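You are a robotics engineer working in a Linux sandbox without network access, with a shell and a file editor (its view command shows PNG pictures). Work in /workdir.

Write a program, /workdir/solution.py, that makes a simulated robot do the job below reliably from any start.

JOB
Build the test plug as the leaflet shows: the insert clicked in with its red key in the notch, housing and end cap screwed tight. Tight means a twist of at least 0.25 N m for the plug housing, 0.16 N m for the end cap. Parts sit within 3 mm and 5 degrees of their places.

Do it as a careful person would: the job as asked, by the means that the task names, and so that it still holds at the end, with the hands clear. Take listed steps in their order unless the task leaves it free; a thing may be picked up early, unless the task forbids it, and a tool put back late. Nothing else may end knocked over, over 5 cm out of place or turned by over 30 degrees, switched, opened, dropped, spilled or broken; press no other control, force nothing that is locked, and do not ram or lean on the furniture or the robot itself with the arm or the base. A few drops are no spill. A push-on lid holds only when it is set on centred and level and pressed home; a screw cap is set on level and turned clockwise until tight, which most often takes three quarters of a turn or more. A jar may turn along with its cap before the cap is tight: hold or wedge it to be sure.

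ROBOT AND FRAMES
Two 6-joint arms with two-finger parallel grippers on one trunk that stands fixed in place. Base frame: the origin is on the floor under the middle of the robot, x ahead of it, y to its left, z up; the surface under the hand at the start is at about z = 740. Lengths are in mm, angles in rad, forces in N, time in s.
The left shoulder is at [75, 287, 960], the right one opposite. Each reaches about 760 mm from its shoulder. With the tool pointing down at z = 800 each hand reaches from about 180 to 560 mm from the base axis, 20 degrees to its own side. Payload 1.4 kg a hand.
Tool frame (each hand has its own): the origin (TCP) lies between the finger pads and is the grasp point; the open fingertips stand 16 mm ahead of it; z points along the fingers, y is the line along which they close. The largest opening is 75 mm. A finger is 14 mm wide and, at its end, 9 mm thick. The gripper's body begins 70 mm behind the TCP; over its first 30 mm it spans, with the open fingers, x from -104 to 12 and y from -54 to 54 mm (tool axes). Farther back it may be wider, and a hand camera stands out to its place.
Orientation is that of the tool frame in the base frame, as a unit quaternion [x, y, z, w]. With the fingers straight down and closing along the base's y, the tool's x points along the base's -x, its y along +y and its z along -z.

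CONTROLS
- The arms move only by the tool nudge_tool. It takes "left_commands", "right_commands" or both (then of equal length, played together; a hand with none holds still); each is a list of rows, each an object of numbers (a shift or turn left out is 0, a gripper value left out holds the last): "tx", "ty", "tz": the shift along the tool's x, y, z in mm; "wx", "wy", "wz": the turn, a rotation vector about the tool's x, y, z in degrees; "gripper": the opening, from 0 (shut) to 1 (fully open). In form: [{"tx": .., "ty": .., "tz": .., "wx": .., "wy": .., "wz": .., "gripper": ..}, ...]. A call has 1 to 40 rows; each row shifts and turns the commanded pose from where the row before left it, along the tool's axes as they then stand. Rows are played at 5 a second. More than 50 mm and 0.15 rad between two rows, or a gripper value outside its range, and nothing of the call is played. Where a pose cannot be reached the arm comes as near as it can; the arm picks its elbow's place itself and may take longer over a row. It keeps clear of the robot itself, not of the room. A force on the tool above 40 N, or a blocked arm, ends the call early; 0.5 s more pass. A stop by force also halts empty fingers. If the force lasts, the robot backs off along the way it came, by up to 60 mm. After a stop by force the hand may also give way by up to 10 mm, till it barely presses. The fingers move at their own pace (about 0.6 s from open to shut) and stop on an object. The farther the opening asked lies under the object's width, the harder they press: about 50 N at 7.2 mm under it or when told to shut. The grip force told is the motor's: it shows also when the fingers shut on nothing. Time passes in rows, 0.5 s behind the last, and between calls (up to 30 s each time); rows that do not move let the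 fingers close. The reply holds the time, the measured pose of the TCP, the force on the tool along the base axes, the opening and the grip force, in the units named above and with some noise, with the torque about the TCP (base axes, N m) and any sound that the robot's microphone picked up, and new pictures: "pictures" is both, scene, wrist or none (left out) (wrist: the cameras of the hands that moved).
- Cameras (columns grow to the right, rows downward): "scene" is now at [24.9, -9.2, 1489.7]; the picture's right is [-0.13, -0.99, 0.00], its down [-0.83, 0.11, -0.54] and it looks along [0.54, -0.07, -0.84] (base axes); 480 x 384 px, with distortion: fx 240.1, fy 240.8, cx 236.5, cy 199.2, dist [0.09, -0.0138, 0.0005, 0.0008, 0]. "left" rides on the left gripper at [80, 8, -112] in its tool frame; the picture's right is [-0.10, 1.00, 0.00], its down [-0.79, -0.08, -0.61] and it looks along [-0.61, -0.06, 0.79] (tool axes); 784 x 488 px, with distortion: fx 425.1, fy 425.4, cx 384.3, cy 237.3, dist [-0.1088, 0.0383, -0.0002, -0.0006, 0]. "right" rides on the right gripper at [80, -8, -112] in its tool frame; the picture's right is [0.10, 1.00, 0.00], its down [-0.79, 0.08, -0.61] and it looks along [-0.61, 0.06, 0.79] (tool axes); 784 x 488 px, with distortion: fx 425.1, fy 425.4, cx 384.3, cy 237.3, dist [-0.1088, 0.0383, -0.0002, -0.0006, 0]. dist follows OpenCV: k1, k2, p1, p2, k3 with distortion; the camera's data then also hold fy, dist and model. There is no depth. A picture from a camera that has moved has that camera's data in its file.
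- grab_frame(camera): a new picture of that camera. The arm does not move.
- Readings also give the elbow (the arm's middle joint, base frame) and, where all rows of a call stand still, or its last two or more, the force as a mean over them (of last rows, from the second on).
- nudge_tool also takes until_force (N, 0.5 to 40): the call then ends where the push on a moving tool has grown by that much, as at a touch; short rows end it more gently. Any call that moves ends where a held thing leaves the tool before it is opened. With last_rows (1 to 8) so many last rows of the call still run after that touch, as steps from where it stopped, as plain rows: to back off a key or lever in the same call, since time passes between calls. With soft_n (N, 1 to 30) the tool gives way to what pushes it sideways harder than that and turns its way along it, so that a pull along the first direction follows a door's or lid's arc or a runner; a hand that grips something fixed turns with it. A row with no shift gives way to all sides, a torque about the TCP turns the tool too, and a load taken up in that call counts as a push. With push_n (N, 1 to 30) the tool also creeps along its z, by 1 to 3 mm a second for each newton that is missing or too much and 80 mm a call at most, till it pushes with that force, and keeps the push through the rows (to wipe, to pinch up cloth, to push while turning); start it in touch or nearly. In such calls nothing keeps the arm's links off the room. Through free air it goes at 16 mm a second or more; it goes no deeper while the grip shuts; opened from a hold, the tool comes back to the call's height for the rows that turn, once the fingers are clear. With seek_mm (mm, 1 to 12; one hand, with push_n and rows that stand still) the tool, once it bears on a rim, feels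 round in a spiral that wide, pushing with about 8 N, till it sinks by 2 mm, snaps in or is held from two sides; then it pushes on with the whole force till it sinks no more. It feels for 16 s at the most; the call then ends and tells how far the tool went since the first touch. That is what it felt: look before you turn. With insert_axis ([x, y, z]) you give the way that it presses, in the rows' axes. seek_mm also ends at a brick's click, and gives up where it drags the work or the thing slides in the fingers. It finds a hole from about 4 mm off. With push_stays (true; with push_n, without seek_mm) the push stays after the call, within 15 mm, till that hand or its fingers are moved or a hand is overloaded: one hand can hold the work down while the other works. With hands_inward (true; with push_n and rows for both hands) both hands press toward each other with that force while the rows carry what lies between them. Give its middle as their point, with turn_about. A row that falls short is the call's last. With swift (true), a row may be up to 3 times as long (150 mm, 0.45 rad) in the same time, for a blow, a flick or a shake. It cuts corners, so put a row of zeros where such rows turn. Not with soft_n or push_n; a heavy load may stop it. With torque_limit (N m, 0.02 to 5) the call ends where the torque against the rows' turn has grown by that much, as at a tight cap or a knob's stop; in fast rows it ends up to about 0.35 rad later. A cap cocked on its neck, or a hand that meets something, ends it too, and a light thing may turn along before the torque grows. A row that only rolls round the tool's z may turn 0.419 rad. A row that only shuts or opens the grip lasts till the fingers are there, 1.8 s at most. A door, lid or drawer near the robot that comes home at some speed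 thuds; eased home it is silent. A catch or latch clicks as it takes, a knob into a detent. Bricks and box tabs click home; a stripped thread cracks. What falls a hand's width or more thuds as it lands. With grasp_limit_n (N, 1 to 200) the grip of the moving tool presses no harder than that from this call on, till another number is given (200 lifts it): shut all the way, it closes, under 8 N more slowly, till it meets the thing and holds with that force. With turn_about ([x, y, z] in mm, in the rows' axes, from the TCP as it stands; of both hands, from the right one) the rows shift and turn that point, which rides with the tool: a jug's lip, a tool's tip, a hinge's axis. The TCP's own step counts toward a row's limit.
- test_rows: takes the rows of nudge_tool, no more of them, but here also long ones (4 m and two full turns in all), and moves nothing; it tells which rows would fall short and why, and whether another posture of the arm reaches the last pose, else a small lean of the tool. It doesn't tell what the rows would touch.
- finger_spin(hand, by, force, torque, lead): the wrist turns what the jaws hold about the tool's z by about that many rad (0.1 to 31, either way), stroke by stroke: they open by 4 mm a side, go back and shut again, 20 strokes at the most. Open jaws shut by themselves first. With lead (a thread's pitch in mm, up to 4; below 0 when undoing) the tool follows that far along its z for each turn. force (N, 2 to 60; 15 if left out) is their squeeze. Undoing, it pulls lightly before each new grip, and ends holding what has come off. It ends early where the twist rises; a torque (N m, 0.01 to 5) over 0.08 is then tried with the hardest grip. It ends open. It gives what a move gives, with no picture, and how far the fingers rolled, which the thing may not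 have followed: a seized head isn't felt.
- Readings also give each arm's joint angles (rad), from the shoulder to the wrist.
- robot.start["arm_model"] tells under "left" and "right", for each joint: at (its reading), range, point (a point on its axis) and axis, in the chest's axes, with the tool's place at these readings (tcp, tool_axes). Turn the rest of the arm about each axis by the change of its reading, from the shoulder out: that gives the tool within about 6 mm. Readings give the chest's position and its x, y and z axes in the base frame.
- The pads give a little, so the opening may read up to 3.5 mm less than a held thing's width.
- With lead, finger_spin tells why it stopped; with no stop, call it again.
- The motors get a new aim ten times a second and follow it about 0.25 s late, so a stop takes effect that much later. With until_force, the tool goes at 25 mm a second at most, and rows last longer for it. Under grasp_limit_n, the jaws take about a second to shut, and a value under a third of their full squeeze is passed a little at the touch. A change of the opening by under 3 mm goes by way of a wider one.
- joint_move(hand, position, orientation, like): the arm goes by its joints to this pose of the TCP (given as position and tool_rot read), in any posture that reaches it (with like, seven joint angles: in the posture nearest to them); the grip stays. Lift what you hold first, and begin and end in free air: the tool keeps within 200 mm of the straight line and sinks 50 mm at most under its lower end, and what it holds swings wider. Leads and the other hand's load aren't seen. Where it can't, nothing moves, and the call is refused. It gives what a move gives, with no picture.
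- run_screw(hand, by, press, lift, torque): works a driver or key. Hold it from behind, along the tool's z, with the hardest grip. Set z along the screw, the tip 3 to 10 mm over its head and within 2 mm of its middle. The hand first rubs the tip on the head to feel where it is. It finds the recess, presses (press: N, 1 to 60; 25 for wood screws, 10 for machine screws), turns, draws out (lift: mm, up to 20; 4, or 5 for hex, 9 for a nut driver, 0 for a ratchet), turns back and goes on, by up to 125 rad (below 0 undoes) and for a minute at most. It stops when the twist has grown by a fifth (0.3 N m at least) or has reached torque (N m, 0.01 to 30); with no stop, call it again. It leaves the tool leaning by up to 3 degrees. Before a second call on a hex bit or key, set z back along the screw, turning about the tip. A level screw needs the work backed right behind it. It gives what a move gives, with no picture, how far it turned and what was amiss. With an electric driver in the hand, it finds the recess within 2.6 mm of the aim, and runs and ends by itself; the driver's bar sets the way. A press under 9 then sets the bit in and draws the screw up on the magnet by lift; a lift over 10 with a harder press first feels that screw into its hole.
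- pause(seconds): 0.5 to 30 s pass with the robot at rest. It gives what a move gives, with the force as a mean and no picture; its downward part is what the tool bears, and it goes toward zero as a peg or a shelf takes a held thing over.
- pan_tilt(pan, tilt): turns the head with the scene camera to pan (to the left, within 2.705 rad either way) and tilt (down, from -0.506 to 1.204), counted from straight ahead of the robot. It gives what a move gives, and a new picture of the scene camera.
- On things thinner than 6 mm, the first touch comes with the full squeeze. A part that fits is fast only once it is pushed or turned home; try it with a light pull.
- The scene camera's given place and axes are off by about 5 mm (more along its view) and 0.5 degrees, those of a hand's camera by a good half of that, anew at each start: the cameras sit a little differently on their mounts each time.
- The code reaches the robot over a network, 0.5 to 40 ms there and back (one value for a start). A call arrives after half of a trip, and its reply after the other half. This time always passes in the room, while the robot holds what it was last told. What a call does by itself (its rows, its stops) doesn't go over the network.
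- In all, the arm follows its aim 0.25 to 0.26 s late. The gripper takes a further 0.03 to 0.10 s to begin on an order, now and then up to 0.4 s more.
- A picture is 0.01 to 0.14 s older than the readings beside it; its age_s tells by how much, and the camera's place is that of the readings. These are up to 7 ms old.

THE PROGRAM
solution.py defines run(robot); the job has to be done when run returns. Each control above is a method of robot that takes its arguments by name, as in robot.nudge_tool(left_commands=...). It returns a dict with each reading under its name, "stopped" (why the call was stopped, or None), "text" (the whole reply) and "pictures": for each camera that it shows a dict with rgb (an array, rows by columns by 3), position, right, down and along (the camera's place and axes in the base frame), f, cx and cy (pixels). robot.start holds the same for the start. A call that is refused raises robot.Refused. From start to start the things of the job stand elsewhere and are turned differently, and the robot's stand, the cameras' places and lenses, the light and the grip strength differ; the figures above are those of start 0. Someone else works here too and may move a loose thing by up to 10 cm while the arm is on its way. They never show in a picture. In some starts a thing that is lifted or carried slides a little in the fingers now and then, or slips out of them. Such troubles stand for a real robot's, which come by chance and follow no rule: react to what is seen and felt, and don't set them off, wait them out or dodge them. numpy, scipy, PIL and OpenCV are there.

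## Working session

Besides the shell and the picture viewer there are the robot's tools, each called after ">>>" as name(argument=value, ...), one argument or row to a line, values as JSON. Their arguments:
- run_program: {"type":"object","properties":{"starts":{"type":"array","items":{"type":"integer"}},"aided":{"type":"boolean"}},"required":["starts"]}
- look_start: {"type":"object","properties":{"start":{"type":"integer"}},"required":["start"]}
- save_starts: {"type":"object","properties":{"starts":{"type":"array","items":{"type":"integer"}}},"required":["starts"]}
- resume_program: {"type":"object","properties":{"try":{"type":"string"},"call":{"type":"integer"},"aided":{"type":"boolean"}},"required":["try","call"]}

Start 0 reads:
t: 0.0
left_position: [262.4, 80.2, 1022.7]
left_tool_rot: [0.001, 1.0, 0.0, 0.003]
left_ft_force: [0.0, -0.1, 0.0]
left_moment: [0.0, 0.01, 0.0]
left_gripper_width: 74.7
left_grip_force: 0.0
left_joint angles: [0.731, 0.234, 0.0, 1.391, 1.511, 1.574, 0.73]
left_elbow: [118.2, 246.5, 1215.4]
right_position: [298.2, -151.0, 988.1]
right_tool_rot: [0.0, 1.0, 0.004, 0.002]
right_ft_force: [-1.1, 0.2, 0.4]
right_moment: [0.04, 0.0, -0.03]
right_gripper_width: 75.0
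right_grip_force: 0.1
right_joint angles: [0.483, 0.171, 0.0, 1.606, 1.356, 1.566, 0.483]
right_elbow: [117.6, -268.0, 1222.4]
chest position: [-0.0, -0.0, 959.9]
chest axes: [[1.0, 0.0002, 0.0], [-0.0002, 1.0, 0.0], [0.0, 0.0, 1.0]]
head pan, tilt: [-0.129, 1.0]
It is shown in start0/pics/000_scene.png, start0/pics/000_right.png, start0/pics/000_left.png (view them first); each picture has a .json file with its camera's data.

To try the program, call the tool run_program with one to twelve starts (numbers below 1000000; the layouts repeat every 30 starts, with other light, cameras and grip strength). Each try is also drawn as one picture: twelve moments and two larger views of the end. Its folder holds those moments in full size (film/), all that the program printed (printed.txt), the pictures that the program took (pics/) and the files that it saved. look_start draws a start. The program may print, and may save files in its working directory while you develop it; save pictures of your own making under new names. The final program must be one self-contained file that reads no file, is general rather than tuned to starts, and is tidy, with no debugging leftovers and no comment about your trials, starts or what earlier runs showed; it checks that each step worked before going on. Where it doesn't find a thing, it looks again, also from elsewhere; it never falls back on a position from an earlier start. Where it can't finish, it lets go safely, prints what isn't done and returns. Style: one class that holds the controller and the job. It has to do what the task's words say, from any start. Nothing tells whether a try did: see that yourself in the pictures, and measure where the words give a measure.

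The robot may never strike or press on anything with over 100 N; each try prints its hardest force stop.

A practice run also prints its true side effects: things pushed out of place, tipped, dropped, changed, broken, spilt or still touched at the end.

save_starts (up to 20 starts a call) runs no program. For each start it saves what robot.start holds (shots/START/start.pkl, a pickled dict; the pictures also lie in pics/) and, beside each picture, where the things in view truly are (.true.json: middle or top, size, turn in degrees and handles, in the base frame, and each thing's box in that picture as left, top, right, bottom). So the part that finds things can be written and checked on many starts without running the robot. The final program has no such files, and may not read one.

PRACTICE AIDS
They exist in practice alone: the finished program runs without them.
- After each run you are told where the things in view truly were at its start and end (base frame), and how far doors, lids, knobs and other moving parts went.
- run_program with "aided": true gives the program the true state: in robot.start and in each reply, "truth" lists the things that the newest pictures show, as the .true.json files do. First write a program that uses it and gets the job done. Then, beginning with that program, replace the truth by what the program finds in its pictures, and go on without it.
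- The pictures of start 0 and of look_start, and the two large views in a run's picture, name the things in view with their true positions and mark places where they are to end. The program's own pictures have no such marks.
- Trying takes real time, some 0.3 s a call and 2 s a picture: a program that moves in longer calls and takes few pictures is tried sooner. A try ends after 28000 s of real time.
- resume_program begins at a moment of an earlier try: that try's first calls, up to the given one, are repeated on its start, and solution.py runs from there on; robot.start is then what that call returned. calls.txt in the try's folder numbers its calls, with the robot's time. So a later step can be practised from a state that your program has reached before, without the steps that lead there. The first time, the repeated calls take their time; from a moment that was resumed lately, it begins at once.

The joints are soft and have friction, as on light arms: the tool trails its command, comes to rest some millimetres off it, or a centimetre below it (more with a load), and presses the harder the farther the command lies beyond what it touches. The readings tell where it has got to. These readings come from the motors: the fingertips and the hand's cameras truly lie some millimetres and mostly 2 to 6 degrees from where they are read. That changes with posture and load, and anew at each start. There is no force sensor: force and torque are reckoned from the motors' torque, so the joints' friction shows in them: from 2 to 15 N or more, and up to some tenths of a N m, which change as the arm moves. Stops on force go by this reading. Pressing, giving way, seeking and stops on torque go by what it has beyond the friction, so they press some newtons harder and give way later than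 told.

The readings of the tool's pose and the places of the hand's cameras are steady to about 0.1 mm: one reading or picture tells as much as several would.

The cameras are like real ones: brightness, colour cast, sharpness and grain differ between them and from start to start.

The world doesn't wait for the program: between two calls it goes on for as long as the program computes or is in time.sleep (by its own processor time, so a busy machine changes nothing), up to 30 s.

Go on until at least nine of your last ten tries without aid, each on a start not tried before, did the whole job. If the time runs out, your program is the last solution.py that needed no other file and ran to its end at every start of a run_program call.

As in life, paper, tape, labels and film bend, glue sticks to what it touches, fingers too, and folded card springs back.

```bash
cd /workdir; ls -laR . | head -50; cat start0/pics/*.json; nproc; free -g; python3 -c "import sys,numpy,scipy,cv2,PIL;print(sys.version,numpy.__version__,scipy.__version__,cv2.__version__,PIL.__version__)"
```

```text
.:
total 16
drwxr-xr-x  4 agent agent 4096 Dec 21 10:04 .
drwxr-xr-x 22 root  root  4096 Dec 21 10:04 ..
drwxr-xr-x  2 agent agent 4096 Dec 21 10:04 pics
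drwxr-xr-x  3 agent agent 4096 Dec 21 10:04 start0

./pics:
total 8
drwxr-xr-x 2 agent agent 4096 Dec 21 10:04 .
drwxr-xr-x 4 agent agent 4096 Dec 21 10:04 ..

./start0:
total 12
drwxr-xr-x 3 agent agent 4096 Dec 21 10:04 .
drwxr-xr-x 4 agent agent 4096 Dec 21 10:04 ..
drwxr-xr-x 2 agent agent 4096 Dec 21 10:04 pics

./start0/pics:
total 1116
drwxr-xr-x 2 agent agent   4096 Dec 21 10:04 .
drwxr-xr-x 3 agent agent   4096 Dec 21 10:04 ..
-rw-r--r-- 1 agent agent    274 Jan  1  1970 000_left.json
-rw-r--r-- 1 agent agent 438570 Jan  1  1970 000_left.png
-rw-r--r-- 1 agent agent    275 Jan  1  1970 000_right.json
-rw-r--r-- 1 agent agent 405723 Jan  1  1970 000_right.png
-rw-r--r-- 1 agent agent    270 Jan  1  1970 000_scene.json
-rw-r--r-- 1 agent agent 267209 Jan  1  1970 000_scene.png
{"position": [181.6, 88.7, 1134.3], "right": [0.0999, 0.995, 0.0006], "down": [0.7823, -0.079, 0.6179], "along": [0.6148, -0.0612, -0.7863], "f": 425.1, "cx": 384.3, "cy": 237.3, "fy": 425.4, "dist": [-0.1088, 0.0383, -0.0002, -0.0006, 0], "model": "radial", "age_s": 0.098}{"position": [217.9, -159.9, 1099.1], "right": [-0.0967, 0.9952, 0.0085], "down": [0.7834, 0.0708, 0.6174], "along": [0.6139, 0.0664, -0.7866], "f": 425.1, "cx": 384.3, "cy": 237.3, "fy": 425.4, "dist": [-0.1088, 0.0383, -0.0002, -0.0006, 0], "model": "radial", "age_s": 0.1}{"position": [24.9, -9.2, 1489.7], "right": [-0.1282, -0.9918, 0.0], "down": [-0.835, 0.1079, -0.5396], "along": [0.5352, -0.0692, -0.8419], "f": 240.1, "cx": 236.5, "cy": 199.2, "fy": 240.8, "dist": [0.09, -0.0138, 0.0005, 0.0008, 0], "model": "radial", "age_s": 0.083}2
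               total        used        free      shared  buff/cache   available
Mem:               3           0           3           0           0           3
Swap:              0           0           0
3.13.15 (main, Aug  5 2026, 12:25:43) [GCC 15.3.0] 2.3.5 1.16.1 4.12.0 12.3.0
```

View /workdir/start0/pics/000_scene.png

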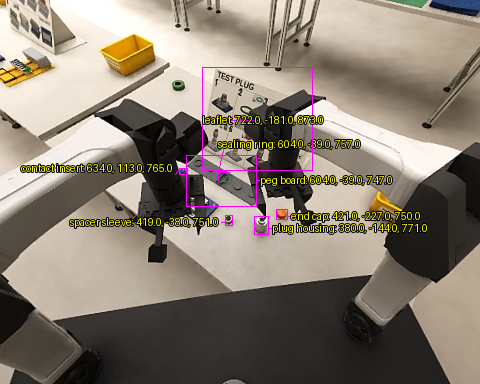

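View /workdir/start0/pics/000_right.png

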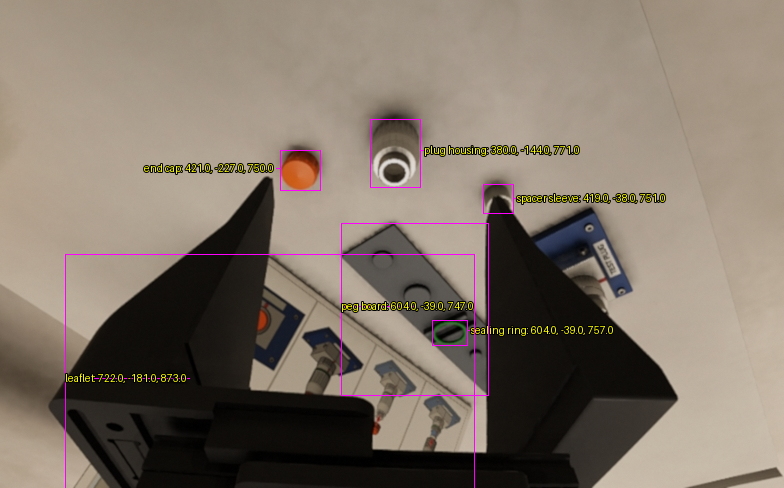

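View /workdir/start0/pics/000_left.png

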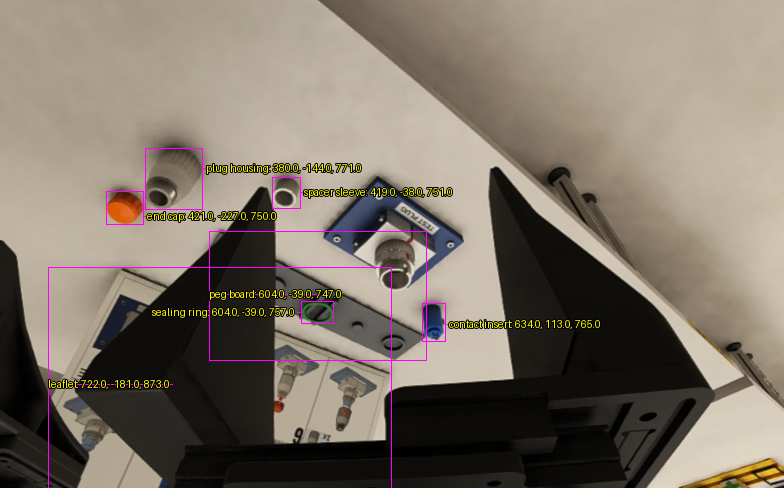

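>>> save_starts(
  starts=[0,1,2,3,4,5,6,7,8,9,10,11,12,13,14,15,16,17,18,19],
)

```text
shots/0: start.pkl, pics/000_scene.true.json, pics/000_right.true.json, pics/000_left.true.json
shots/1: start.pkl, pics/000_scene.true.json, pics/000_right.true.json, pics/000_left.true.json
shots/2: start.pkl, pics/000_scene.true.json, pics/000_right.true.json, pics/000_left.true.json
shots/3: start.pkl, pics/000_scene.true.json, pics/000_right.true.json, pics/000_left.true.json
shots/4: start.pkl, pics/000_scene.true.json, pics/000_right.true.json, pics/000_left.true.json
shots/5: start.pkl, pics/000_scene.true.json, pics/000_right.true.json, pics/000_left.true.json
shots/6: start.pkl, pics/000_scene.true.json, pics/000_right.true.json, pics/000_left.true.json
shots/7: start.pkl, pics/000_scene.true.json, pics/000_right.true.json, pics/000_left.true.json
shots/8: start.pkl, pics/000_scene.true.json, pics/000_right.true.json, pics/000_left.true.json
shots/9: start.pkl, pics/000_scene.true.json, pics/000_right.true.json, pics/000_left.true.json
shots/10: start.pkl, pics/000_scene.true.json, pics/000_right.true.json, pics/000_left.true.json
shots/11: start.pkl, pics/000_scene.true.json, pics/000_right.true.json, pics/000_left.true.json
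shots/12: start.pkl, pics/000_scene.true.json, pics/000_right.true.json, pics/000_left.true.json
shots/13: start.pkl, pics/000_scene.true.json, pics/000_right.true.json, pics/000_left.true.json
shots/14: start.pkl, pics/000_scene.true.json, pics/000_right.true.json, pics/000_left.true.json
shots/15: start.pkl, pics/000_scene.true.json, pics/000_right.true.json, pics/000_left.true.json
shots/16: start.pkl, pics/000_scene.true.json, pics/000_right.true.json, pics/000_left.true.json
shots/17: start.pkl, pics/000_scene.true.json, pics/000_right.true.json, pics/000_left.true.json
shots/18: start.pkl, pics/000_scene.true.json, pics/000_right.true.json, pics/000_left.true.json
shots/19: start.pkl, pics/000_scene.true.json, pics/000_right.true.json, pics/000_left.true.json
```

```bash
cd /workdir; ls -R shots/0; cat shots/0/pics/*.true.json; python3 -c "
import pickle
d=pickle.load(open('shots/0/start.pkl','rb'))
for k,v in d.items():
    if k=='pictures':
        for c,p in v.items(): print(c,{a:(b if a!='rgb' else b.shape) for a,b in p.items()})
    else: print(k,repr(v))
"
```

```text
shots/0:
pics
start.pkl

shots/0/pics:
000_left.json
000_left.png
000_left.true.json
000_right.json
000_right.png
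000_right.true.json
000_scene.json
000_scene.png
000_scene.true.json
{"time_s": 0.0, "things": [{"name": "sealing ring", "centre": [604.0, -39.0, 757.0], "size": [42.0, 42.0, 4.0], "yaw": -133.0, "tilt": 0, "foot_top_z": [755.0, 759.0], "box": [301, 301, 333, 323]}, {"name": "spacer sleeve", "centre": [419.0, -38.0, 751.0], "size": [25.0, 25.0, 22.0], "yaw": 118.0, "tilt": 0, "foot_top_z": [740.0, 762.0], "box": [272, 177, 300, 208]}, {"name": "contact insert", "centre": [634.0, 113.0, 765.0], "size": [26.0, 29.0, 50.0], "yaw": 165.0, "tilt": 0, "foot_top_z": [740.0, 789.0], "box": [422, 303, 445, 341]}, {"name": "plug housing", "centre": [380.0, -144.0, 771.0], "size": [42.0, 42.0, 62.0], "yaw": 150.0, "tilt": 0, "foot_top_z": [740.0, 802.0], "box": [145, 148, 202, 209]}, {"name": "end cap", "centre": [421.0, -227.0, 750.0], "size": [34.0, 34.0, 20.0], "yaw": 65.0, "tilt": 0, "foot_top_z": [740.0, 760.0], "box": [106, 191, 143, 224]}, {"name": "peg board", "centre": [604.0, -39.0, 747.0], "size": [320.0, 72.0, 15.0], "yaw": -133.0, "tilt": 0, "foot_top_z": [740.0, 755.0], "box": [209, 231, 426, 360]}, {"name": "leaflet", "centre": [722.0, -181.0, 873.0], "size": [420.0, 193.0, 265.0], "yaw": -129.0, "tilt": 0, "foot_top_z": [740.0, 1005.0], "box": [48, 267, 391, 500]}]}{"time_s": 0.0, "things": [{"name": "sealing ring", "centre": [604.0, -39.0, 757.0], "size": [42.0, 42.0, 4.0], "yaw": -133.0, "tilt": 0, "foot_top_z": [755.0, 759.0], "box": [432, 320, 467, 345]}, {"name": "spacer sleeve", "centre": [419.0, -38.0, 751.0], "size": [25.0, 25.0, 22.0], "yaw": 118.0, "tilt": 0, "foot_top_z": [740.0, 762.0], "box": [483, 184, 513, 213]}, {"name": "contact insert", "centre": [634.0, 113.0, 765.0], "size": [26.0, 29.0, 50.0], "yaw": 165.0, "tilt": 0, "foot_top_z": [740.0, 789.0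]}, {"name": "plug housing", "centre": [380.0, -144.0, 771.0], "size": [42.0, 42.0, 62.0], "yaw": 150.0, "tilt": 0, "foot_top_z": [740.0, 802.0], "box": [370, 119, 420, 187]}, {"name": "end cap", "centre": [421.0, -227.0, 750.0], "size": [34.0, 34.0, 20.0], "yaw": 65.0, "tilt": 0, "foot_top_z": [740.0, 760.0], "box": [280, 150, 320, 190]}, {"name": "peg board", "centre": [604.0, -39.0, 747.0], "size": [320.0, 72.0, 15.0], "yaw": -133.0, "tilt": 0, "foot_top_z": [740.0, 755.0], "box": [341, 223, 488, 395]}, {"name": "leaflet", "centre": [722.0, -181.0, 873.0], "size": [420.0, 193.0, 265.0], "yaw": -129.0, "tilt": 0, "foot_top_z": [740.0, 1005.0], "box": [65, 254, 474, 499]}]}{"time_s": 0.0, "things": [{"name": "sealing ring", "centre": [604.0, -39.0, 757.0], "size": [42.0, 42.0, 4.0], "yaw": -133.0, "tilt": 0, "foot_top_z": [755.0, 759.0], "box": [218, 172, 229, 181]}, {"name": "spacer sleeve", "centre": [419.0, -38.0, 751.0], "size": [25.0, 25.0, 22.0], "yaw": 118.0, "tilt": 0, "foot_top_z": [740.0, 762.0], "box": [225, 215, 232, 225]}, {"name": "contact insert", "centre": [634.0, 113.0, 765.0], "size": [26.0, 29.0, 50.0], "yaw": 165.0, "tilt": 0, "foot_top_z": [740.0, 789.0], "box": [179, 168, 187, 174]}, {"name": "plug housing", "centre": [380.0, -144.0, 771.0], "size": [42.0, 42.0, 62.0], "yaw": 150.0, "tilt": 0, "foot_top_z": [740.0, 802.0], "box": [254, 216, 268, 234]}, {"name": "end cap", "centre": [421.0, -227.0, 750.0], "size": [34.0, 34.0, 20.0], "yaw": 65.0, "tilt": 0, "foot_top_z": [740.0, 760.0], "box": [276, 209, 287, 219]}, {"name": "peg board", "centre": [604.0, -39.0, 747.0], "size": [320.0, 72.0, 15.0], "yaw": -133.0, "tilt": 0, "foot_top_z": [740.0, 755.0], "box": [186, 155, 256, 206]}, {"name": "leaflet", "centre": [722.0, -181.0, 873.0], "size": [420.0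, 193.0, 265.0], "yaw": -129.0, "tilt": 0, "foot_top_z": [740.0, 1005.0], "box": [202, 67, 312, 170]}]}stopped None
text 't: 0.0\nleft_position: [262.4, 80.2, 1022.7]\nleft_tool_rot: [0.001, 1.0, 0.0, 0.003]\nleft_ft_force: [0.0, -0.1, 0.0]\nleft_moment: [0.0, 0.01, 0.0]\nleft_gripper_width: 74.7\nleft_grip_force: 0.0\nleft_joint angles: [0.731, 0.234, 0.0, 1.391, 1.511, 1.574, 0.73]\nleft_elbow: [118.2, 246.5, 1215.4]\nright_position: [298.2, -151.0, 988.1]\nright_tool_rot: [0.0, 1.0, 0.004, 0.002]\nright_ft_force: [-1.1, 0.2, 0.4]\nright_moment: [0.04, 0.0, -0.03]\nright_gripper_width: 75.0\nright_grip_force: 0.1\nright_joint angles: [0.483, 0.171, 0.0, 1.606, 1.356, 1.566, 0.483]\nright_elbow: [117.6, -268.0, 1222.4]\nchest position: [-0.0, -0.0, 959.9]\nchest axes: [[1.0, 0.0002, 0.0], [-0.0002, 1.0, 0.0], [0.0, 0.0, 1.0]]\nhead pan, tilt: [-0.129, 1.0]'
t 0.0
left_position [262.4, 80.2, 1022.7]
left_tool_rot [0.001, 1.0, 0.0, 0.003]
left_ft_force [0.0, -0.1, 0.0]
left_moment [0.0, 0.01, 0.0]
left_gripper_width 74.7
left_grip_force 0.0
left_joint angles [0.731, 0.234, 0.0, 1.391, 1.511, 1.574, 0.73]
left_elbow [118.2, 246.5, 1215.4]
right_position [298.2, -151.0, 988.1]
right_tool_rot [0.0, 1.0, 0.004, 0.002]
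right_ft_force [-1.1, 0.2, 0.4]
right_moment [0.04, 0.0, -0.03]
right_gripper_width 75.0
right_grip_force 0.1
right_joint angles [0.483, 0.171, 0.0, 1.606, 1.356, 1.566, 0.483]
right_elbow [117.6, -268.0, 1222.4]
chest position [-0.0, -0.0, 959.9]
chest axes [[1.0, 0.0002, 0.0], [-0.0002, 1.0, 0.0], [0.0, 0.0, 1.0]]
head pan, tilt [-0.129, 1.0]
scene {'position': array([  24.9,   -9.2, 1489.7]), 'right': array([-0.1282, -0.9918,  0.    ]), 'down': array([-0.835 ,  0.1079, -0.5396]), 'along': array([ 0.5352, -0.0692, -0.8419]), 'f': 240.1, 'cx': 236.5, 'cy': 199.2, 'fy': 240.8, 'dist': array([ 0.09  , -0.0138,  0.0005,  0.0008,  0.    ]), 'model': 'radial', 'age_s': 0.083, 'rgb': (384, 480, 3)}
right {'position': array([ 217.9, -159.9, 1099.1]), 'right': array([-0.0967,  0.9952,  0.0085]), 'down': array([0.7834, 0.0708, 0.6174]), 'along': array([ 0.6139,  0.0664, -0.7866]), 'f': 425.1, 'cx': 384.3, 'cy': 237.3, 'fy': 425.4, 'dist': array([-0.1088,  0.0383, -0.0002, -0.0006,  0.    ]), 'model': 'radial', 'age_s': 0.1, 'rgb': (488, 784, 3)}
left {'position': array([ 181.6,   88.7, 1134.3]), 'right': array([9.99e-02, 9.95e-01, 6.00e-04]), 'down': array([ 0.7823, -0.079 ,  0.6179]), 'along': array([ 0.6148, -0.0612, -0.7863]), 'f': 425.1, 'cx': 384.3, 'cy': 237.3, 'fy': 425.4, 'dist': array([-0.1088,  0.0383, -0.0002, -0.0006,  0.    ]), 'model': 'radial', 'age_s': 0.098, 'rgb': (488, 784, 3)}
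arm_model {'left': {'at': [0.73112, 0.23353, 0.0, 1.3919, 1.51111, 1.57446, 0.72902], 'range': [[-2.58309, 3.01942], [-1.53589, 2.05949], [0.0, 0.0], [0.03491, 3.05433], [-1.53589, 1.53589], [0.03491, 3.10669], [-2.05949, 2.05949]], 'point': [[60.0, 300.0, -40.9], [74.9, 286.6, 0.0], [74.9, 286.6, 0.0], [120.4, 245.8, 256.8], [304.9, 80.3, 303.4], [334.6, 53.7, 229.6], [305.4, 80.1, 194.1]], 'axis': [[0.0, 0.0, -1.0], [0.6677, 0.7444, 0.0], [0.0, 0.0, 0.0], [0.6677, 0.7444, 0.0], [0.6677, 0.7444, 0.0], [0.7444, -0.6677, 0.005], [-0.0062, 0.0006, 1.0]], 'slides': [False, False, False, False, False, False, False], 'tcp': [262.2, 80.1, 62.8], 'tool_axes': [[-1.0, 0.0021, -0.0062], [0.0021, 1.0, -0.0006], [0.0062, -0.0006, -1.0]]}, 'right': {'at': [0.48258, 0.17122, 0.0, 1.60605, 1.35647, 1.56521, 0.48311], 'range': [[-2.58309, 3.01942], [-1.53589, 2.05949], [0.0, 0.0], [0.03491, 3.05433], [-1.53589, 1.53589], [0.03491, 3.10669], [-2.05949, 2.05949]], 'point': [[60.0, -300.0, -40.9], [77.7, -290.7, 0.0], [77.7, -290.7, 0.0], [117.5, -269.8, 260.1], [340.8, -152.8, 268.6], [376.3, -134.3, 195.0], [341.5, -152.3, 159.3]], 'axis': [[0.0, 0.0, 1.0], [-0.4641, 0.8858, 0.0], [0.0, 0.0, 0.0], [-0.4641, 0.8858, 0.0], [-0.4641, 0.8858, 0.0], [-0.8858, -0.4641, -0.0078], [0.0044, 0.0085, -1.0]], 'slides': [False, False, False, False, False, False, False], 'tcp': [298.1, -151.1, 28.2], 'tool_axes': [[-1.0, 0.0005, -0.0044], [0.0005, 1.0, 0.0085], [0.0044, 0.0085, -1.0]]}}
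```

>>> save_starts(
  starts=[20,21,22,23,24,25,26,27,28,29],
)

```text
shots/20: start.pkl, pics/000_scene.true.json, pics/000_right.true.json, pics/000_left.true.json
shots/21: start.pkl, pics/000_scene.true.json, pics/000_right.true.json, pics/000_left.true.json
shots/22: start.pkl, pics/000_scene.true.json, pics/000_right.true.json, pics/000_left.true.json
shots/23: start.pkl, pics/000_scene.true.json, pics/000_right.true.json, pics/000_left.true.json
shots/24: start.pkl, pics/000_scene.true.json, pics/000_right.true.json, pics/000_left.true.json
shots/25: start.pkl, pics/000_scene.true.json, pics/000_right.true.json, pics/000_left.true.json
shots/26: start.pkl, pics/000_scene.true.json, pics/000_right.true.json, pics/000_left.true.json
shots/27: start.pkl, pics/000_scene.true.json, pics/000_right.true.json, pics/000_left.true.json
shots/28: start.pkl, pics/000_scene.true.json, pics/000_right.true.json, pics/000_left.true.json
shots/29: start.pkl, pics/000_scene.true.json, pics/000_right.true.json, pics/000_left.true.json
```

```bash
cd /workdir; mkdir -p dev view; cat > dev/summ.py <<'E'
import json,glob,pickle,numpy as np
from PIL import Image
for s in range(30):
    th={}
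    for f in glob.glob(f'shots/{s}/pics/*.true.json'):
        for t in json.load(open(f))['things']: th[t['name']]=t
    d=pickle.load(open(f'shots/{s}/start.pkl','rb'))
    print(s,'L',d['left_position'],'R',d['right_position'],d['head pan, tilt'],d['chest position'])
    for n,t in th.items(): print('    ',n,t['centre'],t['size'],t['yaw'],t['tilt'],{k:v for k,v in t.items() if k not in('name','centre','size','yaw','tilt','box','foot_top_z')} or '')
for k in range(0,30,6):
    W=Image.new('RGB',(480*3*1,384*2))
    for i in range(6):
        d=pickle.load(open(f'shots/{k+i}/start.pkl','rb'))
        W.paste(Image.fromarray(d['pictures']['scene']['rgb']),(480*(i%3),384*(i//3)))
    W.save(f'view/scenes{k}.png')
E
python3 dev/summ.py
```

```text
0 L [262.4, 80.2, 1022.7] R [298.2, -151.0, 988.1] [-0.129, 1.0] [-0.0, -0.0, 959.9]
     sealing ring [604.0, -39.0, 757.0] [42.0, 42.0, 4.0] -133.0 0 
     spacer sleeve [419.0, -38.0, 751.0] [25.0, 25.0, 22.0] 118.0 0 
     contact insert [634.0, 113.0, 765.0] [26.0, 29.0, 50.0] 165.0 0 
     plug housing [380.0, -144.0, 771.0] [42.0, 42.0, 62.0] 150.0 0 
     end cap [421.0, -227.0, 750.0] [34.0, 34.0, 20.0] 65.0 0 
     peg board [604.0, -39.0, 747.0] [320.0, 72.0, 15.0] -133.0 0 
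     leaflet [722.0, -181.0, 873.0] [420.0, 193.0, 265.0] -129.0 0 
1 L [269.2, 53.6, 988.2] R [278.7, -279.5, 987.9] [-0.138, 1.093] [0.3, -0.2, 960.1]
     sealing ring [422.0, -170.0, 757.0] [42.0, 42.0, 4.0] -137.0 0 
     spacer sleeve [245.0, -207.0, 751.0] [25.0, 25.0, 22.0] -64.0 0 
     contact insert [398.0, 104.0, 765.0] [26.0, 29.0, 50.0] -14.0 0 
     plug housing [493.0, -42.0, 776.0] [42.0, 42.0, 62.0] -113.0 16 
     end cap [337.0, -300.0, 755.0] [34.0, 34.0, 20.0] -128.0 16 
     leaflet [500.0, -370.0, 873.0] [420.0, 193.0, 265.0] -138.0 0 
     peg board [422.0, -170.0, 747.0] [320.0, 72.0, 15.0] -137.0 0 
2 L [319.0, 231.3, 988.2] R [268.6, -53.9, 987.6] [0.456, 0.998] [0.1, 0.0, 960.0]
     sealing ring [523.0, 170.0, 757.0] [42.0, 42.0, 4.0] -45.0 0 
     spacer sleeve [486.0, 21.0, 751.0] [25.0, 25.0, 22.0] -19.0 0 
     contact insert [689.0, -73.0, 765.0] [26.0, 29.0, 50.0] -172.0 0 
     plug housing [412.0, 332.0, 771.0] [42.0, 42.0, 62.0] -51.0 0 
     end cap [315.0, 101.0, 750.0] [34.0, 34.0, 20.0] 65.0 0 
     peg board [523.0, 170.0, 747.0] [320.0, 72.0, 15.0] -45.0 0 
3 L [260.9, 77.8, 1011.2] R [331.6, -213.7, 987.9] [-0.3, 1.073] [-0.2, -0.0, 960.1]
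     sealing ring [466.0, -116.0, 757.0] [42.0, 42.0, 4.0] -131.0 0 
     spacer sleeve [285.0, -68.0, 751.0] [25.0, 25.0, 22.0] -63.0 0 
     contact insert [501.0, -46.0, 771.0] [26.0, 29.0, 50.0] 85.0 0 
     plug housing [508.0, 21.0, 774.0] [42.0, 42.0, 62.0] -126.0 9 
     end cap [375.0, -260.0, 754.0] [34.0, 34.0, 20.0] 100.0 15 
     peg board [466.0, -116.0, 747.0] [320.0, 72.0, 15.0] -131.0 0 
     leaflet [658.0, -241.0, 873.0] [420.0, 193.0, 265.0] -132.0 0 
4 L [270.5, 42.8, 988.5] R [337.1, -257.9, 988.0] [-0.307, 1.094] [0.1, 0.0, 960.2]
     sealing ring [417.0, -134.0, 757.0] [42.0, 42.0, 4.0] -135.0 0 
     spacer sleeve [230.0, -269.0, 751.0] [25.0, 25.0, 22.0] 107.0 0 
     contact insert [508.0, -74.0, 771.0] [26.0, 29.0, 50.0] -124.0 0 
     plug housing [514.0, 127.0, 771.0] [42.0, 42.0, 62.0] -123.0 0 
     end cap [256.0, -138.0, 750.0] [34.0, 34.0, 20.0] 90.0 0 
     peg board [417.0, -134.0, 747.0] [320.0, 72.0, 15.0] -135.0 0 
     leaflet [640.0, -201.0, 873.0] [420.0, 193.0, 265.0] -140.0 0 
5 L [269.9, 45.9, 988.4] R [318.9, -233.1, 988.2] [-0.197, 1.04] [0.1, 0.1, 959.8]
     sealing ring [523.0, -170.0, 757.0] [42.0, 42.0, 4.0] -135.0 0 
     spacer sleeve [595.0, -141.0, 757.0] [25.0, 25.0, 22.0] 97.0 0 
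     contact insert [520.0, 1.0, 765.0] [26.0, 29.0, 50.0] 0.0 0 
     plug housing [325.0, -159.0, 771.0] [42.0, 42.0, 62.0] -175.0 0 
     end cap [462.0, -324.0, 750.0] [34.0, 34.0, 20.0] -8.0 0 
     peg board [523.0, -170.0, 747.0] [320.0, 72.0, 15.0] -135.0 0 
     leaflet [693.0, -320.0, 873.0] [420.0, 193.0, 265.0] -140.0 0 
6 L [270.2, 449.8, 986.3] R [286.6, -171.5, 988.1] [0.042, 0.984] [-0.1, 0.1, 959.8]
     sealing ring [523.0, -99.0, 757.0] [42.0, 42.0, 4.0] -135.0 0 
     spacer sleeve [309.0, -125.0, 751.0] [25.0, 25.0, 22.0] 2.0 0 
     contact insert [622.0, 151.0, 765.0] [26.0, 29.0, 50.0] 102.0 0 
     plug housing [518.0, 97.0, 771.0] [42.0, 42.0, 62.0] 45.0 0 
     end cap [273.0, -199.0, 750.0] [34.0, 34.0, 20.0] -71.0 0 
     peg board [523.0, -99.0, 747.0] [320.0, 72.0, 15.0] -135.0 0 
7 L [261.7, 84.1, 988.1] R [297.7, -150.8, 1008.5] [-0.284, 0.881] [0.1, 0.1, 960.0]
     sealing ring [523.0, -28.0, 757.0] [42.0, 42.0, 4.0] -135.0 0 
     spacer sleeve [720.0, 178.0, 751.0] [25.0, 25.0, 22.0] 145.0 0 
     contact insert [562.0, -95.0, 765.0] [26.0, 29.0, 50.0] -128.0 0 
     plug housing [397.0, -46.0, 771.0] [42.0, 42.0, 62.0] -176.0 0 
     end cap [508.0, -142.0, 750.0] [34.0, 34.0, 20.0] -37.0 0 
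     peg board [523.0, -28.0, 747.0] [320.0, 72.0, 15.0] -135.0 0 
     leaflet [687.0, -173.0, 873.0] [420.0, 193.0, 265.0] -139.0 0 
8 L [262.5, 78.7, 988.4] R [295.9, -153.3, 987.6] [-0.019, 1.08] [0.1, -0.1, 959.9]
     sealing ring [428.0, -91.0, 757.0] [42.0, 42.0, 4.0] -140.0 0 
     spacer sleeve [385.0, -184.0, 755.0] [25.0, 25.0, 22.0] 92.0 21 
     contact insert [292.0, -123.0, 753.0] [26.0, 29.0, 50.0] 39.0 90 
     plug housing [432.0, -226.0, 771.0] [42.0, 42.0, 62.0] 32.0 0 
     end cap [571.0, 161.0, 750.0] [34.0, 34.0, 20.0] -166.0 0 
     peg board [428.0, -91.0, 747.0] [320.0, 72.0, 15.0] -140.0 0 
     leaflet [645.0, -236.0, 873.0] [420.0, 193.0, 265.0] -133.0 0 
9 L [271.6, -26.5, 988.8] R [288.9, -374.2, 1010.0] [-0.38, 0.951] [0.1, -0.0, 959.9]
     sealing ring [523.0, -281.0, 757.0] [42.0, 42.0, 4.0] -140.0 0 
     spacer sleeve [498.0, -334.0, 757.0] [25.0, 25.0, 22.0] 106.0 0 
     contact insert [364.0, -414.0, 752.0] [26.0, 29.0, 50.0] -57.0 90 
     plug housing [682.0, -106.0, 771.0] [42.0, 42.0, 62.0] -63.0 0 
     end cap [449.0, -213.0, 750.0] [34.0, 34.0, 20.0] 124.0 0 
     peg board [523.0, -281.0, 747.0] [320.0, 72.0, 15.0] -140.0 0 
     leaflet [641.0, -422.0, 873.0] [420.0, 193.0, 265.0] -136.0 0 
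10 L [265.6, 455.9, 986.4] R [292.2, -161.8, 1015.6] [-0.099, 1.056] [0.3, -0.2, 960.2]
     sealing ring [501.0, -66.0, 757.0] [42.0, 42.0, 4.0] -132.0 0 
     spacer sleeve [291.0, -120.0, 751.0] [25.0, 25.0, 22.0] 32.0 0 
     contact insert [514.0, 121.0, 765.0] [26.0, 29.0, 50.0] -12.0 0 
     plug housing [475.0, -168.0, 775.0] [42.0, 42.0, 62.0] -143.0 13 
     end cap [627.0, 91.0, 750.0] [34.0, 34.0, 20.0] 4.0 0 
     peg board [501.0, -66.0, 747.0] [320.0, 72.0, 15.0] -132.0 0 
     leaflet [662.0, -178.0, 873.0] [420.0, 193.0, 265.0] -133.0 0 
11 L [259.1, 81.6, 988.4] R [304.8, -131.2, 987.6] [-0.117, 1.03] [-0.1, -0.0, 960.0]
     sealing ring [492.0, -6.0, 757.0] [42.0, 42.0, 4.0] -139.0 0 
     spacer sleeve [602.0, -33.0, 751.0] [25.0, 25.0, 22.0] -54.0 0 
     contact insert [552.0, -90.0, 765.0] [26.0, 29.0, 50.0] -128.0 0 
     plug housing [398.0, -44.0, 777.0] [42.0, 42.0, 62.0] -33.0 0 
     end cap [353.0, -96.0, 755.0] [34.0, 34.0, 20.0] 29.0 17 
     peg board [492.0, -6.0, 747.0] [320.0, 72.0, 15.0] -139.0 0 
12 L [271.4, 41.2, 988.7] R [277.3, -186.0, 1016.9] [-0.253, 1.005] [0.0, 0.1, 959.9]
     sealing ring [529.0, -191.0, 757.0] [42.0, 42.0, 4.0] -130.0 0 
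     spacer sleeve [534.0, -59.0, 751.0] [25.0, 25.0, 22.0] 179.0 0 
     contact insert [522.0, 34.0, 765.0] [26.0, 29.0, 50.0] 95.0 0 
     plug housing [416.0, -275.0, 777.0] [42.0, 42.0, 62.0] -53.0 0 
     end cap [412.0, -176.0, 750.0] [34.0, 34.0, 20.0] 33.0 0 
     peg board [529.0, -191.0, 747.0] [320.0, 72.0, 15.0] -130.0 0 
13 L [272.1, 32.2, 988.6] R [295.2, -262.5, 988.0] [-0.197, 0.995] [-0.2, 0.0, 960.0]
     sealing ring [500.0, -178.0, 757.0] [42.0, 42.0, 4.0] -135.0 0 
     spacer sleeve [450.0, -152.0, 751.0] [25.0, 25.0, 22.0] 159.0 0 
     contact insert [340.0, -57.0, 765.0] [26.0, 29.0, 50.0] -40.0 0 
     plug housing [685.0, -8.0, 771.0] [42.0, 42.0, 62.0] -138.0 0 
     end cap [359.0, -278.0, 754.0] [34.0, 34.0, 20.0] -54.0 13 
     peg board [500.0, -178.0, 747.0] [320.0, 72.0, 15.0] -135.0 0 
     leaflet [550.0, -402.0, 873.0] [420.0, 193.0, 265.0] -140.0 0 
14 L [284.6, 175.6, 1032.4] R [270.0, -49.2, 987.9] [0.119, 0.96] [0.0, 0.1, 960.0]
     sealing ring [577.0, -3.0, 757.0] [42.0, 42.0, 4.0] -141.0 0 
     spacer sleeve [439.0, -196.0, 751.0] [25.0, 25.0, 22.0] -140.0 0 
     contact insert [691.0, 222.0, 765.0] [26.0, 29.0, 50.0] -64.0 0 
     plug housing [501.0, 229.0, 771.0] [42.0, 42.0, 62.0] 151.0 0 
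     end cap [624.0, 154.0, 750.0] [34.0, 34.0, 20.0] -98.0 0 
     peg board [577.0, -3.0, 747.0] [320.0, 72.0, 15.0] -141.0 0 
15 L [310.7, 122.9, 988.1] R [294.9, -152.2, 987.5] [-0.099, 1.031] [0.0, 0.2, 960.1]
     sealing ring [423.0, -123.0, 757.0] [42.0, 42.0, 4.0] -136.0 0 
     spacer sleeve [602.0, -20.0, 751.0] [25.0, 25.0, 22.0] -177.0 0 
     contact insert [569.0, 36.0, 765.0] [26.0, 29.0, 50.0] 167.0 0 
     plug housing [471.0, 87.0, 771.0] [42.0, 42.0, 62.0] -2.0 0 
     end cap [350.0, -256.0, 754.0] [34.0, 34.0, 20.0] -154.0 14 
     peg board [423.0, -123.0, 747.0] [320.0, 72.0, 15.0] -136.0 0 
     leaflet [557.0, -263.0, 873.0] [420.0, 193.0, 265.0] -137.0 0 
16 L [294.0, 407.4, 985.9] R [323.7, -226.0, 988.1] [-0.155, 1.091] [0.0, -0.1, 960.1]
     sealing ring [453.0, -170.0, 757.0] [42.0, 42.0, 4.0] -135.0 0 
     spacer sleeve [300.0, -189.0, 751.0] [25.0, 25.0, 22.0] 95.0 0 
     contact insert [518.0, 23.0, 765.0] [26.0, 29.0, 50.0] 47.0 0 
     plug housing [406.0, 29.0, 771.0] [42.0, 42.0, 62.0] -68.0 0 
     end cap [344.0, -239.0, 756.0] [34.0, 34.0, 20.0] 58.0 0 
     peg board [453.0, -170.0, 747.0] [320.0, 72.0, 15.0] -135.0 0 
     leaflet [558.0, -375.0, 873.0] [420.0, 193.0, 265.0] -119.0 0 
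17 L [270.6, 52.0, 989.0] R [328.5, -218.7, 988.2] [-0.264, 1.016] [-0.1, 0.2, 960.2]
     sealing ring [523.0, -170.0, 757.0] [42.0, 42.0, 4.0] -135.0 0 
     spacer sleeve [605.0, -190.0, 751.0] [25.0, 25.0, 22.0] -91.0 0 
     contact insert [524.0, -78.0, 765.0] [26.0, 29.0, 50.0] -73.0 0 
     plug housing [352.0, -134.0, 771.0] [42.0, 42.0, 62.0] 84.0 0 
     end cap [692.0, -28.0, 750.0] [34.0, 34.0, 20.0] -24.0 0 
     peg board [523.0, -170.0, 747.0] [320.0, 72.0, 15.0] -135.0 0 
     leaflet [730.0, -262.0, 873.0] [420.0, 193.0, 265.0] -131.0 0 
18 L [252.9, 471.9, 986.5] R [268.1, -453.9, 987.1] [-0.222, 0.929] [-0.1, 0.1, 960.2]
     sealing ring [559.0, 7.0, 757.0] [42.0, 42.0, 4.0] -135.0 0 
     spacer sleeve [556.0, 151.0, 751.0] [25.0, 25.0, 22.0] -24.0 0 
     contact insert [466.0, 206.0, 765.0] [26.0, 29.0, 50.0] -31.0 0 
     plug housing [376.0, -173.0, 771.0] [42.0, 42.0, 62.0] 147.0 0 
     end cap [494.0, -170.0, 750.0] [34.0, 34.0, 20.0] -12.0 0 
     terminal block [421.0, -651.0, 753.0] [46.0, 24.0, 19.0] -130.0 0 
     bench bin [389.0, -615.0, 782.0] [150.0, 220.0, 85.0] -135.0 0 
19 L [306.4, 135.1, 988.2] R [302.9, -140.2, 987.6] [0.072, 1.037] [0.2, 0.1, 960.0]
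     sealing ring [575.0, 9.0, 757.0] [42.0, 42.0, 4.0] -128.0 0 
     spacer sleeve [592.0, 84.0, 757.0] [25.0, 25.0, 22.0] -143.0 0 
     contact insert [348.0, 90.0, 765.0] [26.0, 29.0, 50.0] -83.0 0 
     plug housing [480.0, -37.0, 775.0] [42.0, 42.0, 62.0] 27.0 15 
     end cap [366.0, -29.0, 750.0] [34.0, 34.0, 20.0] 171.0 0 
     leaflet [625.0, -261.0, 873.0] [420.0, 193.0, 265.0] -145.0 0 
     peg board [575.0, 9.0, 747.0] [320.0, 72.0, 15.0] -128.0 0 
20 L [293.0, 159.4, 988.6] R [307.5, -120.1, 988.0] [-0.101, 1.042] [-0.0, -0.1, 959.9]
     sealing ring [507.0, -7.0, 757.0] [42.0, 42.0, 4.0] -140.0 0 
     spacer sleeve [327.0, -168.0, 751.0] [25.0, 25.0, 22.0] 103.0 0 
     contact insert [631.0, 64.0, 771.0] [26.0, 29.0, 50.0] -162.0 0 
     plug housing [323.0, 7.0, 771.0] [42.0, 42.0, 62.0] 61.0 0 
     end cap [592.0, 191.0, 750.0] [34.0, 34.0, 20.0] -64.0 0 
     peg board [507.0, -7.0, 747.0] [320.0, 72.0, 15.0] -140.0 0 
     leaflet [625.0, -199.0, 873.0] [420.0, 193.0, 265.0] -132.0 0 
21 L [273.8, 11.0, 988.5] R [276.0, -282.5, 987.8] [-0.34, 0.972] [0.1, -0.1, 959.8]
     sealing ring [581.0, -217.0, 757.0] [42.0, 42.0, 4.0] -129.0 0 
     spacer sleeve [383.0, -337.0, 751.0] [25.0, 25.0, 22.0] 167.0 0 
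     contact insert [537.0, -134.0, 765.0] [26.0, 29.0, 50.0] 114.0 0 
     plug housing [418.0, -206.0, 771.0] [42.0, 42.0, 62.0] 128.0 0 
     end cap [521.0, -241.0, 756.0] [34.0, 34.0, 20.0] -115.0 0 
     peg board [581.0, -217.0, 747.0] [320.0, 72.0, 15.0] -129.0 0 
22 L [305.1, 134.5, 988.2] R [264.9, -72.6, 987.9] [0.143, 1.033] [0.1, 0.0, 960.1]
     sealing ring [523.0, 99.0, 757.0] [42.0, 42.0, 4.0] -45.0 0 
     spacer sleeve [327.0, 149.0, 751.0] [25.0, 25.0, 22.0] -69.0 0 
     contact insert [513.0, 202.0, 753.0] [26.0, 29.0, 50.0] 133.0 90 
     plug housing [682.0, -168.0, 771.0] [42.0, 42.0, 62.0] 109.0 0 
     end cap [480.0, 39.0, 750.0] [34.0, 34.0, 20.0] 161.0 0 
     peg board [523.0, 99.0, 747.0] [320.0, 72.0, 15.0] -45.0 0 
     leaflet [609.0, 281.0, 873.0] [420.0, 193.0, 265.0] -45.0 0 
23 L [272.5, 7.4, 988.9] R [185.9, -525.4, 988.8] [-0.37, 0.953] [0.2, -0.1, 960.0]
     sealing ring [559.0, -205.0, 757.0] [42.0, 42.0, 4.0] -135.0 0 
     spacer sleeve [394.0, -334.0, 751.0] [25.0, 25.0, 22.0] 30.0 0 
     contact insert [554.0, -25.0, 765.0] [26.0, 29.0, 50.0] -81.0 0 
     plug housing [483.0, -379.0, 771.0] [42.0, 42.0, 62.0] 44.0 0 
     end cap [608.0, -162.0, 756.0] [34.0, 34.0, 20.0] -34.0 0 
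     terminal block [357.0, -791.0, 753.0] [46.0, 24.0, 19.0] -140.0 0 
     bench bin [389.0, -827.0, 782.0] [150.0, 220.0, 85.0] -135.0 0 
     peg board [559.0, -205.0, 747.0] [320.0, 72.0, 15.0] -135.0 0 
24 L [330.7, 218.7, 988.3] R [266.2, -68.0, 989.9] [0.208, 1.063] [0.0, 0.0, 960.0]
     sealing ring [523.0, -28.0, 757.0] [42.0, 42.0, 4.0] -135.0 0 
     spacer sleeve [648.0, 204.0, 751.0] [25.0, 25.0, 22.0] -131.0 0 
     contact insert [567.0, 110.0, 765.0] [26.0, 29.0, 50.0] 128.0 0 
     plug housing [496.0, 131.0, 771.0] [42.0, 42.0, 62.0] -39.0 0 
     end cap [283.0, -78.0, 750.0] [34.0, 34.0, 20.0] 98.0 0 
     peg board [523.0, -28.0, 747.0] [320.0, 72.0, 15.0] -135.0 0 
     leaflet [577.0, -191.0, 873.0] [420.0, 193.0, 265.0] -134.0 0 
25 L [273.3, -8.5, 989.2] R [332.1, -372.5, 987.8] [-0.253, 1.103] [-0.1, 0.0, 960.1]
     sealing ring [488.0, -134.0, 757.0] [42.0, 42.0, 4.0] -135.0 0 
     spacer sleeve [309.0, -195.0, 751.0] [25.0, 25.0, 22.0] -48.0 0 
     contact insert [324.0, -83.0, 765.0] [26.0, 29.0, 50.0] 142.0 0 
     plug housing [465.0, -243.0, 774.0] [42.0, 42.0, 62.0] 58.0 9 
     end cap [216.0, -229.0, 750.0] [34.0, 34.0, 20.0] -32.0 0 
     leaflet [584.0, -371.0, 873.0] [420.0, 193.0, 265.0] -125.0 0 
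     peg board [488.0, -134.0, 747.0] [320.0, 72.0, 15.0] -135.0 0 
     bench bin [318.0, -757.0, 782.0] [150.0, 220.0, 85.0] -135.0 0 
26 L [266.8, 454.3, 986.0] R [291.0, -164.8, 988.1] [-0.283, 1.145] [0.0, 0.0, 960.0]
     sealing ring [523.0, -99.0, 757.0] [42.0, 42.0, 4.0] -135.0 0 
     spacer sleeve [679.0, 79.0, 751.0] [25.0, 25.0, 22.0] 24.0 0 
     contact insert [449.0, -211.0, 771.0] [26.0, 29.0, 50.0] 19.0 0 
     plug housing [618.0, 156.0, 771.0] [42.0, 42.0, 62.0] 23.0 0 
     end cap [344.0, -55.0, 750.0] [34.0, 34.0, 20.0] 115.0 0 
     peg board [523.0, -99.0, 747.0] [320.0, 72.0, 15.0] -135.0 0 
27 L [308.9, 115.9, 989.8] R [246.0, -483.0, 986.9] [-0.211, 1.157] [-0.0, -0.0, 960.2]
     sealing ring [405.0, -134.0, 757.0] [42.0, 42.0, 4.0] -136.0 0 
     spacer sleeve [421.0, 98.0, 751.0] [25.0, 25.0, 22.0] -17.0 0 
     contact insert [563.0, 35.0, 765.0] [26.0, 29.0, 50.0] 154.0 0 
     plug housing [411.0, -243.0, 771.0] [42.0, 42.0, 62.0] 103.0 0 
     end cap [525.0, -9.0, 754.0] [34.0, 34.0, 20.0] -7.0 13 
     terminal block [315.0, -757.0, 753.0] [46.0, 24.0, 19.0] -130.0 0 
     bench bin [283.0, -721.0, 782.0] [150.0, 220.0, 85.0] -135.0 0 
     peg board [405.0, -134.0, 747.0] [320.0, 72.0, 15.0] -136.0 0 
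28 L [263.4, 71.3, 988.3] R [330.1, -217.3, 988.2] [0.047, 1.025] [-0.0, -0.0, 959.9]
     sealing ring [612.0, -77.0, 757.0] [42.0, 42.0, 4.0] -140.0 0 
     spacer sleeve [433.0, -124.0, 751.0] [25.0, 25.0, 22.0] -88.0 0 
     contact insert [479.0, -71.0, 765.0] [26.0, 29.0, 50.0] 163.0 0 
     plug housing [354.0, -20.0, 771.0] [42.0, 42.0, 62.0] 1.0 0 
     end cap [686.0, -42.0, 756.0] [34.0, 34.0, 20.0] 29.0 0 
     peg board [612.0, -77.0, 747.0] [320.0, 72.0, 15.0] -140.0 0 
     leaflet [729.0, -234.0, 873.0] [420.0, 193.0, 265.0] -137.0 0 
29 L [294.8, 155.1, 988.0] R [276.2, -439.2, 985.3] [0.058, 0.993] [0.1, -0.0, 960.0]
     sealing ring [523.0, -28.0, 757.0] [42.0, 42.0, 4.0] -135.0 0 
     spacer sleeve [571.0, 138.0, 751.0] [25.0, 25.0, 22.0] 13.0 0 
     contact insert [326.0, -2.0, 765.0] [26.0, 29.0, 50.0] -85.0 0 
     plug housing [674.0, 25.0, 771.0] [42.0, 42.0, 62.0] -75.0 0 
     end cap [486.0, 126.0, 750.0] [34.0, 34.0, 20.0] -28.0 0 
     terminal block [386.0, -687.0, 753.0] [46.0, 24.0, 19.0] -130.0 0 
     bench bin [354.0, -650.0, 782.0] [150.0, 220.0, 85.0] -135.0 0 
     peg board [523.0, -28.0, 747.0] [320.0, 72.0, 15.0] -135.0 0 
```

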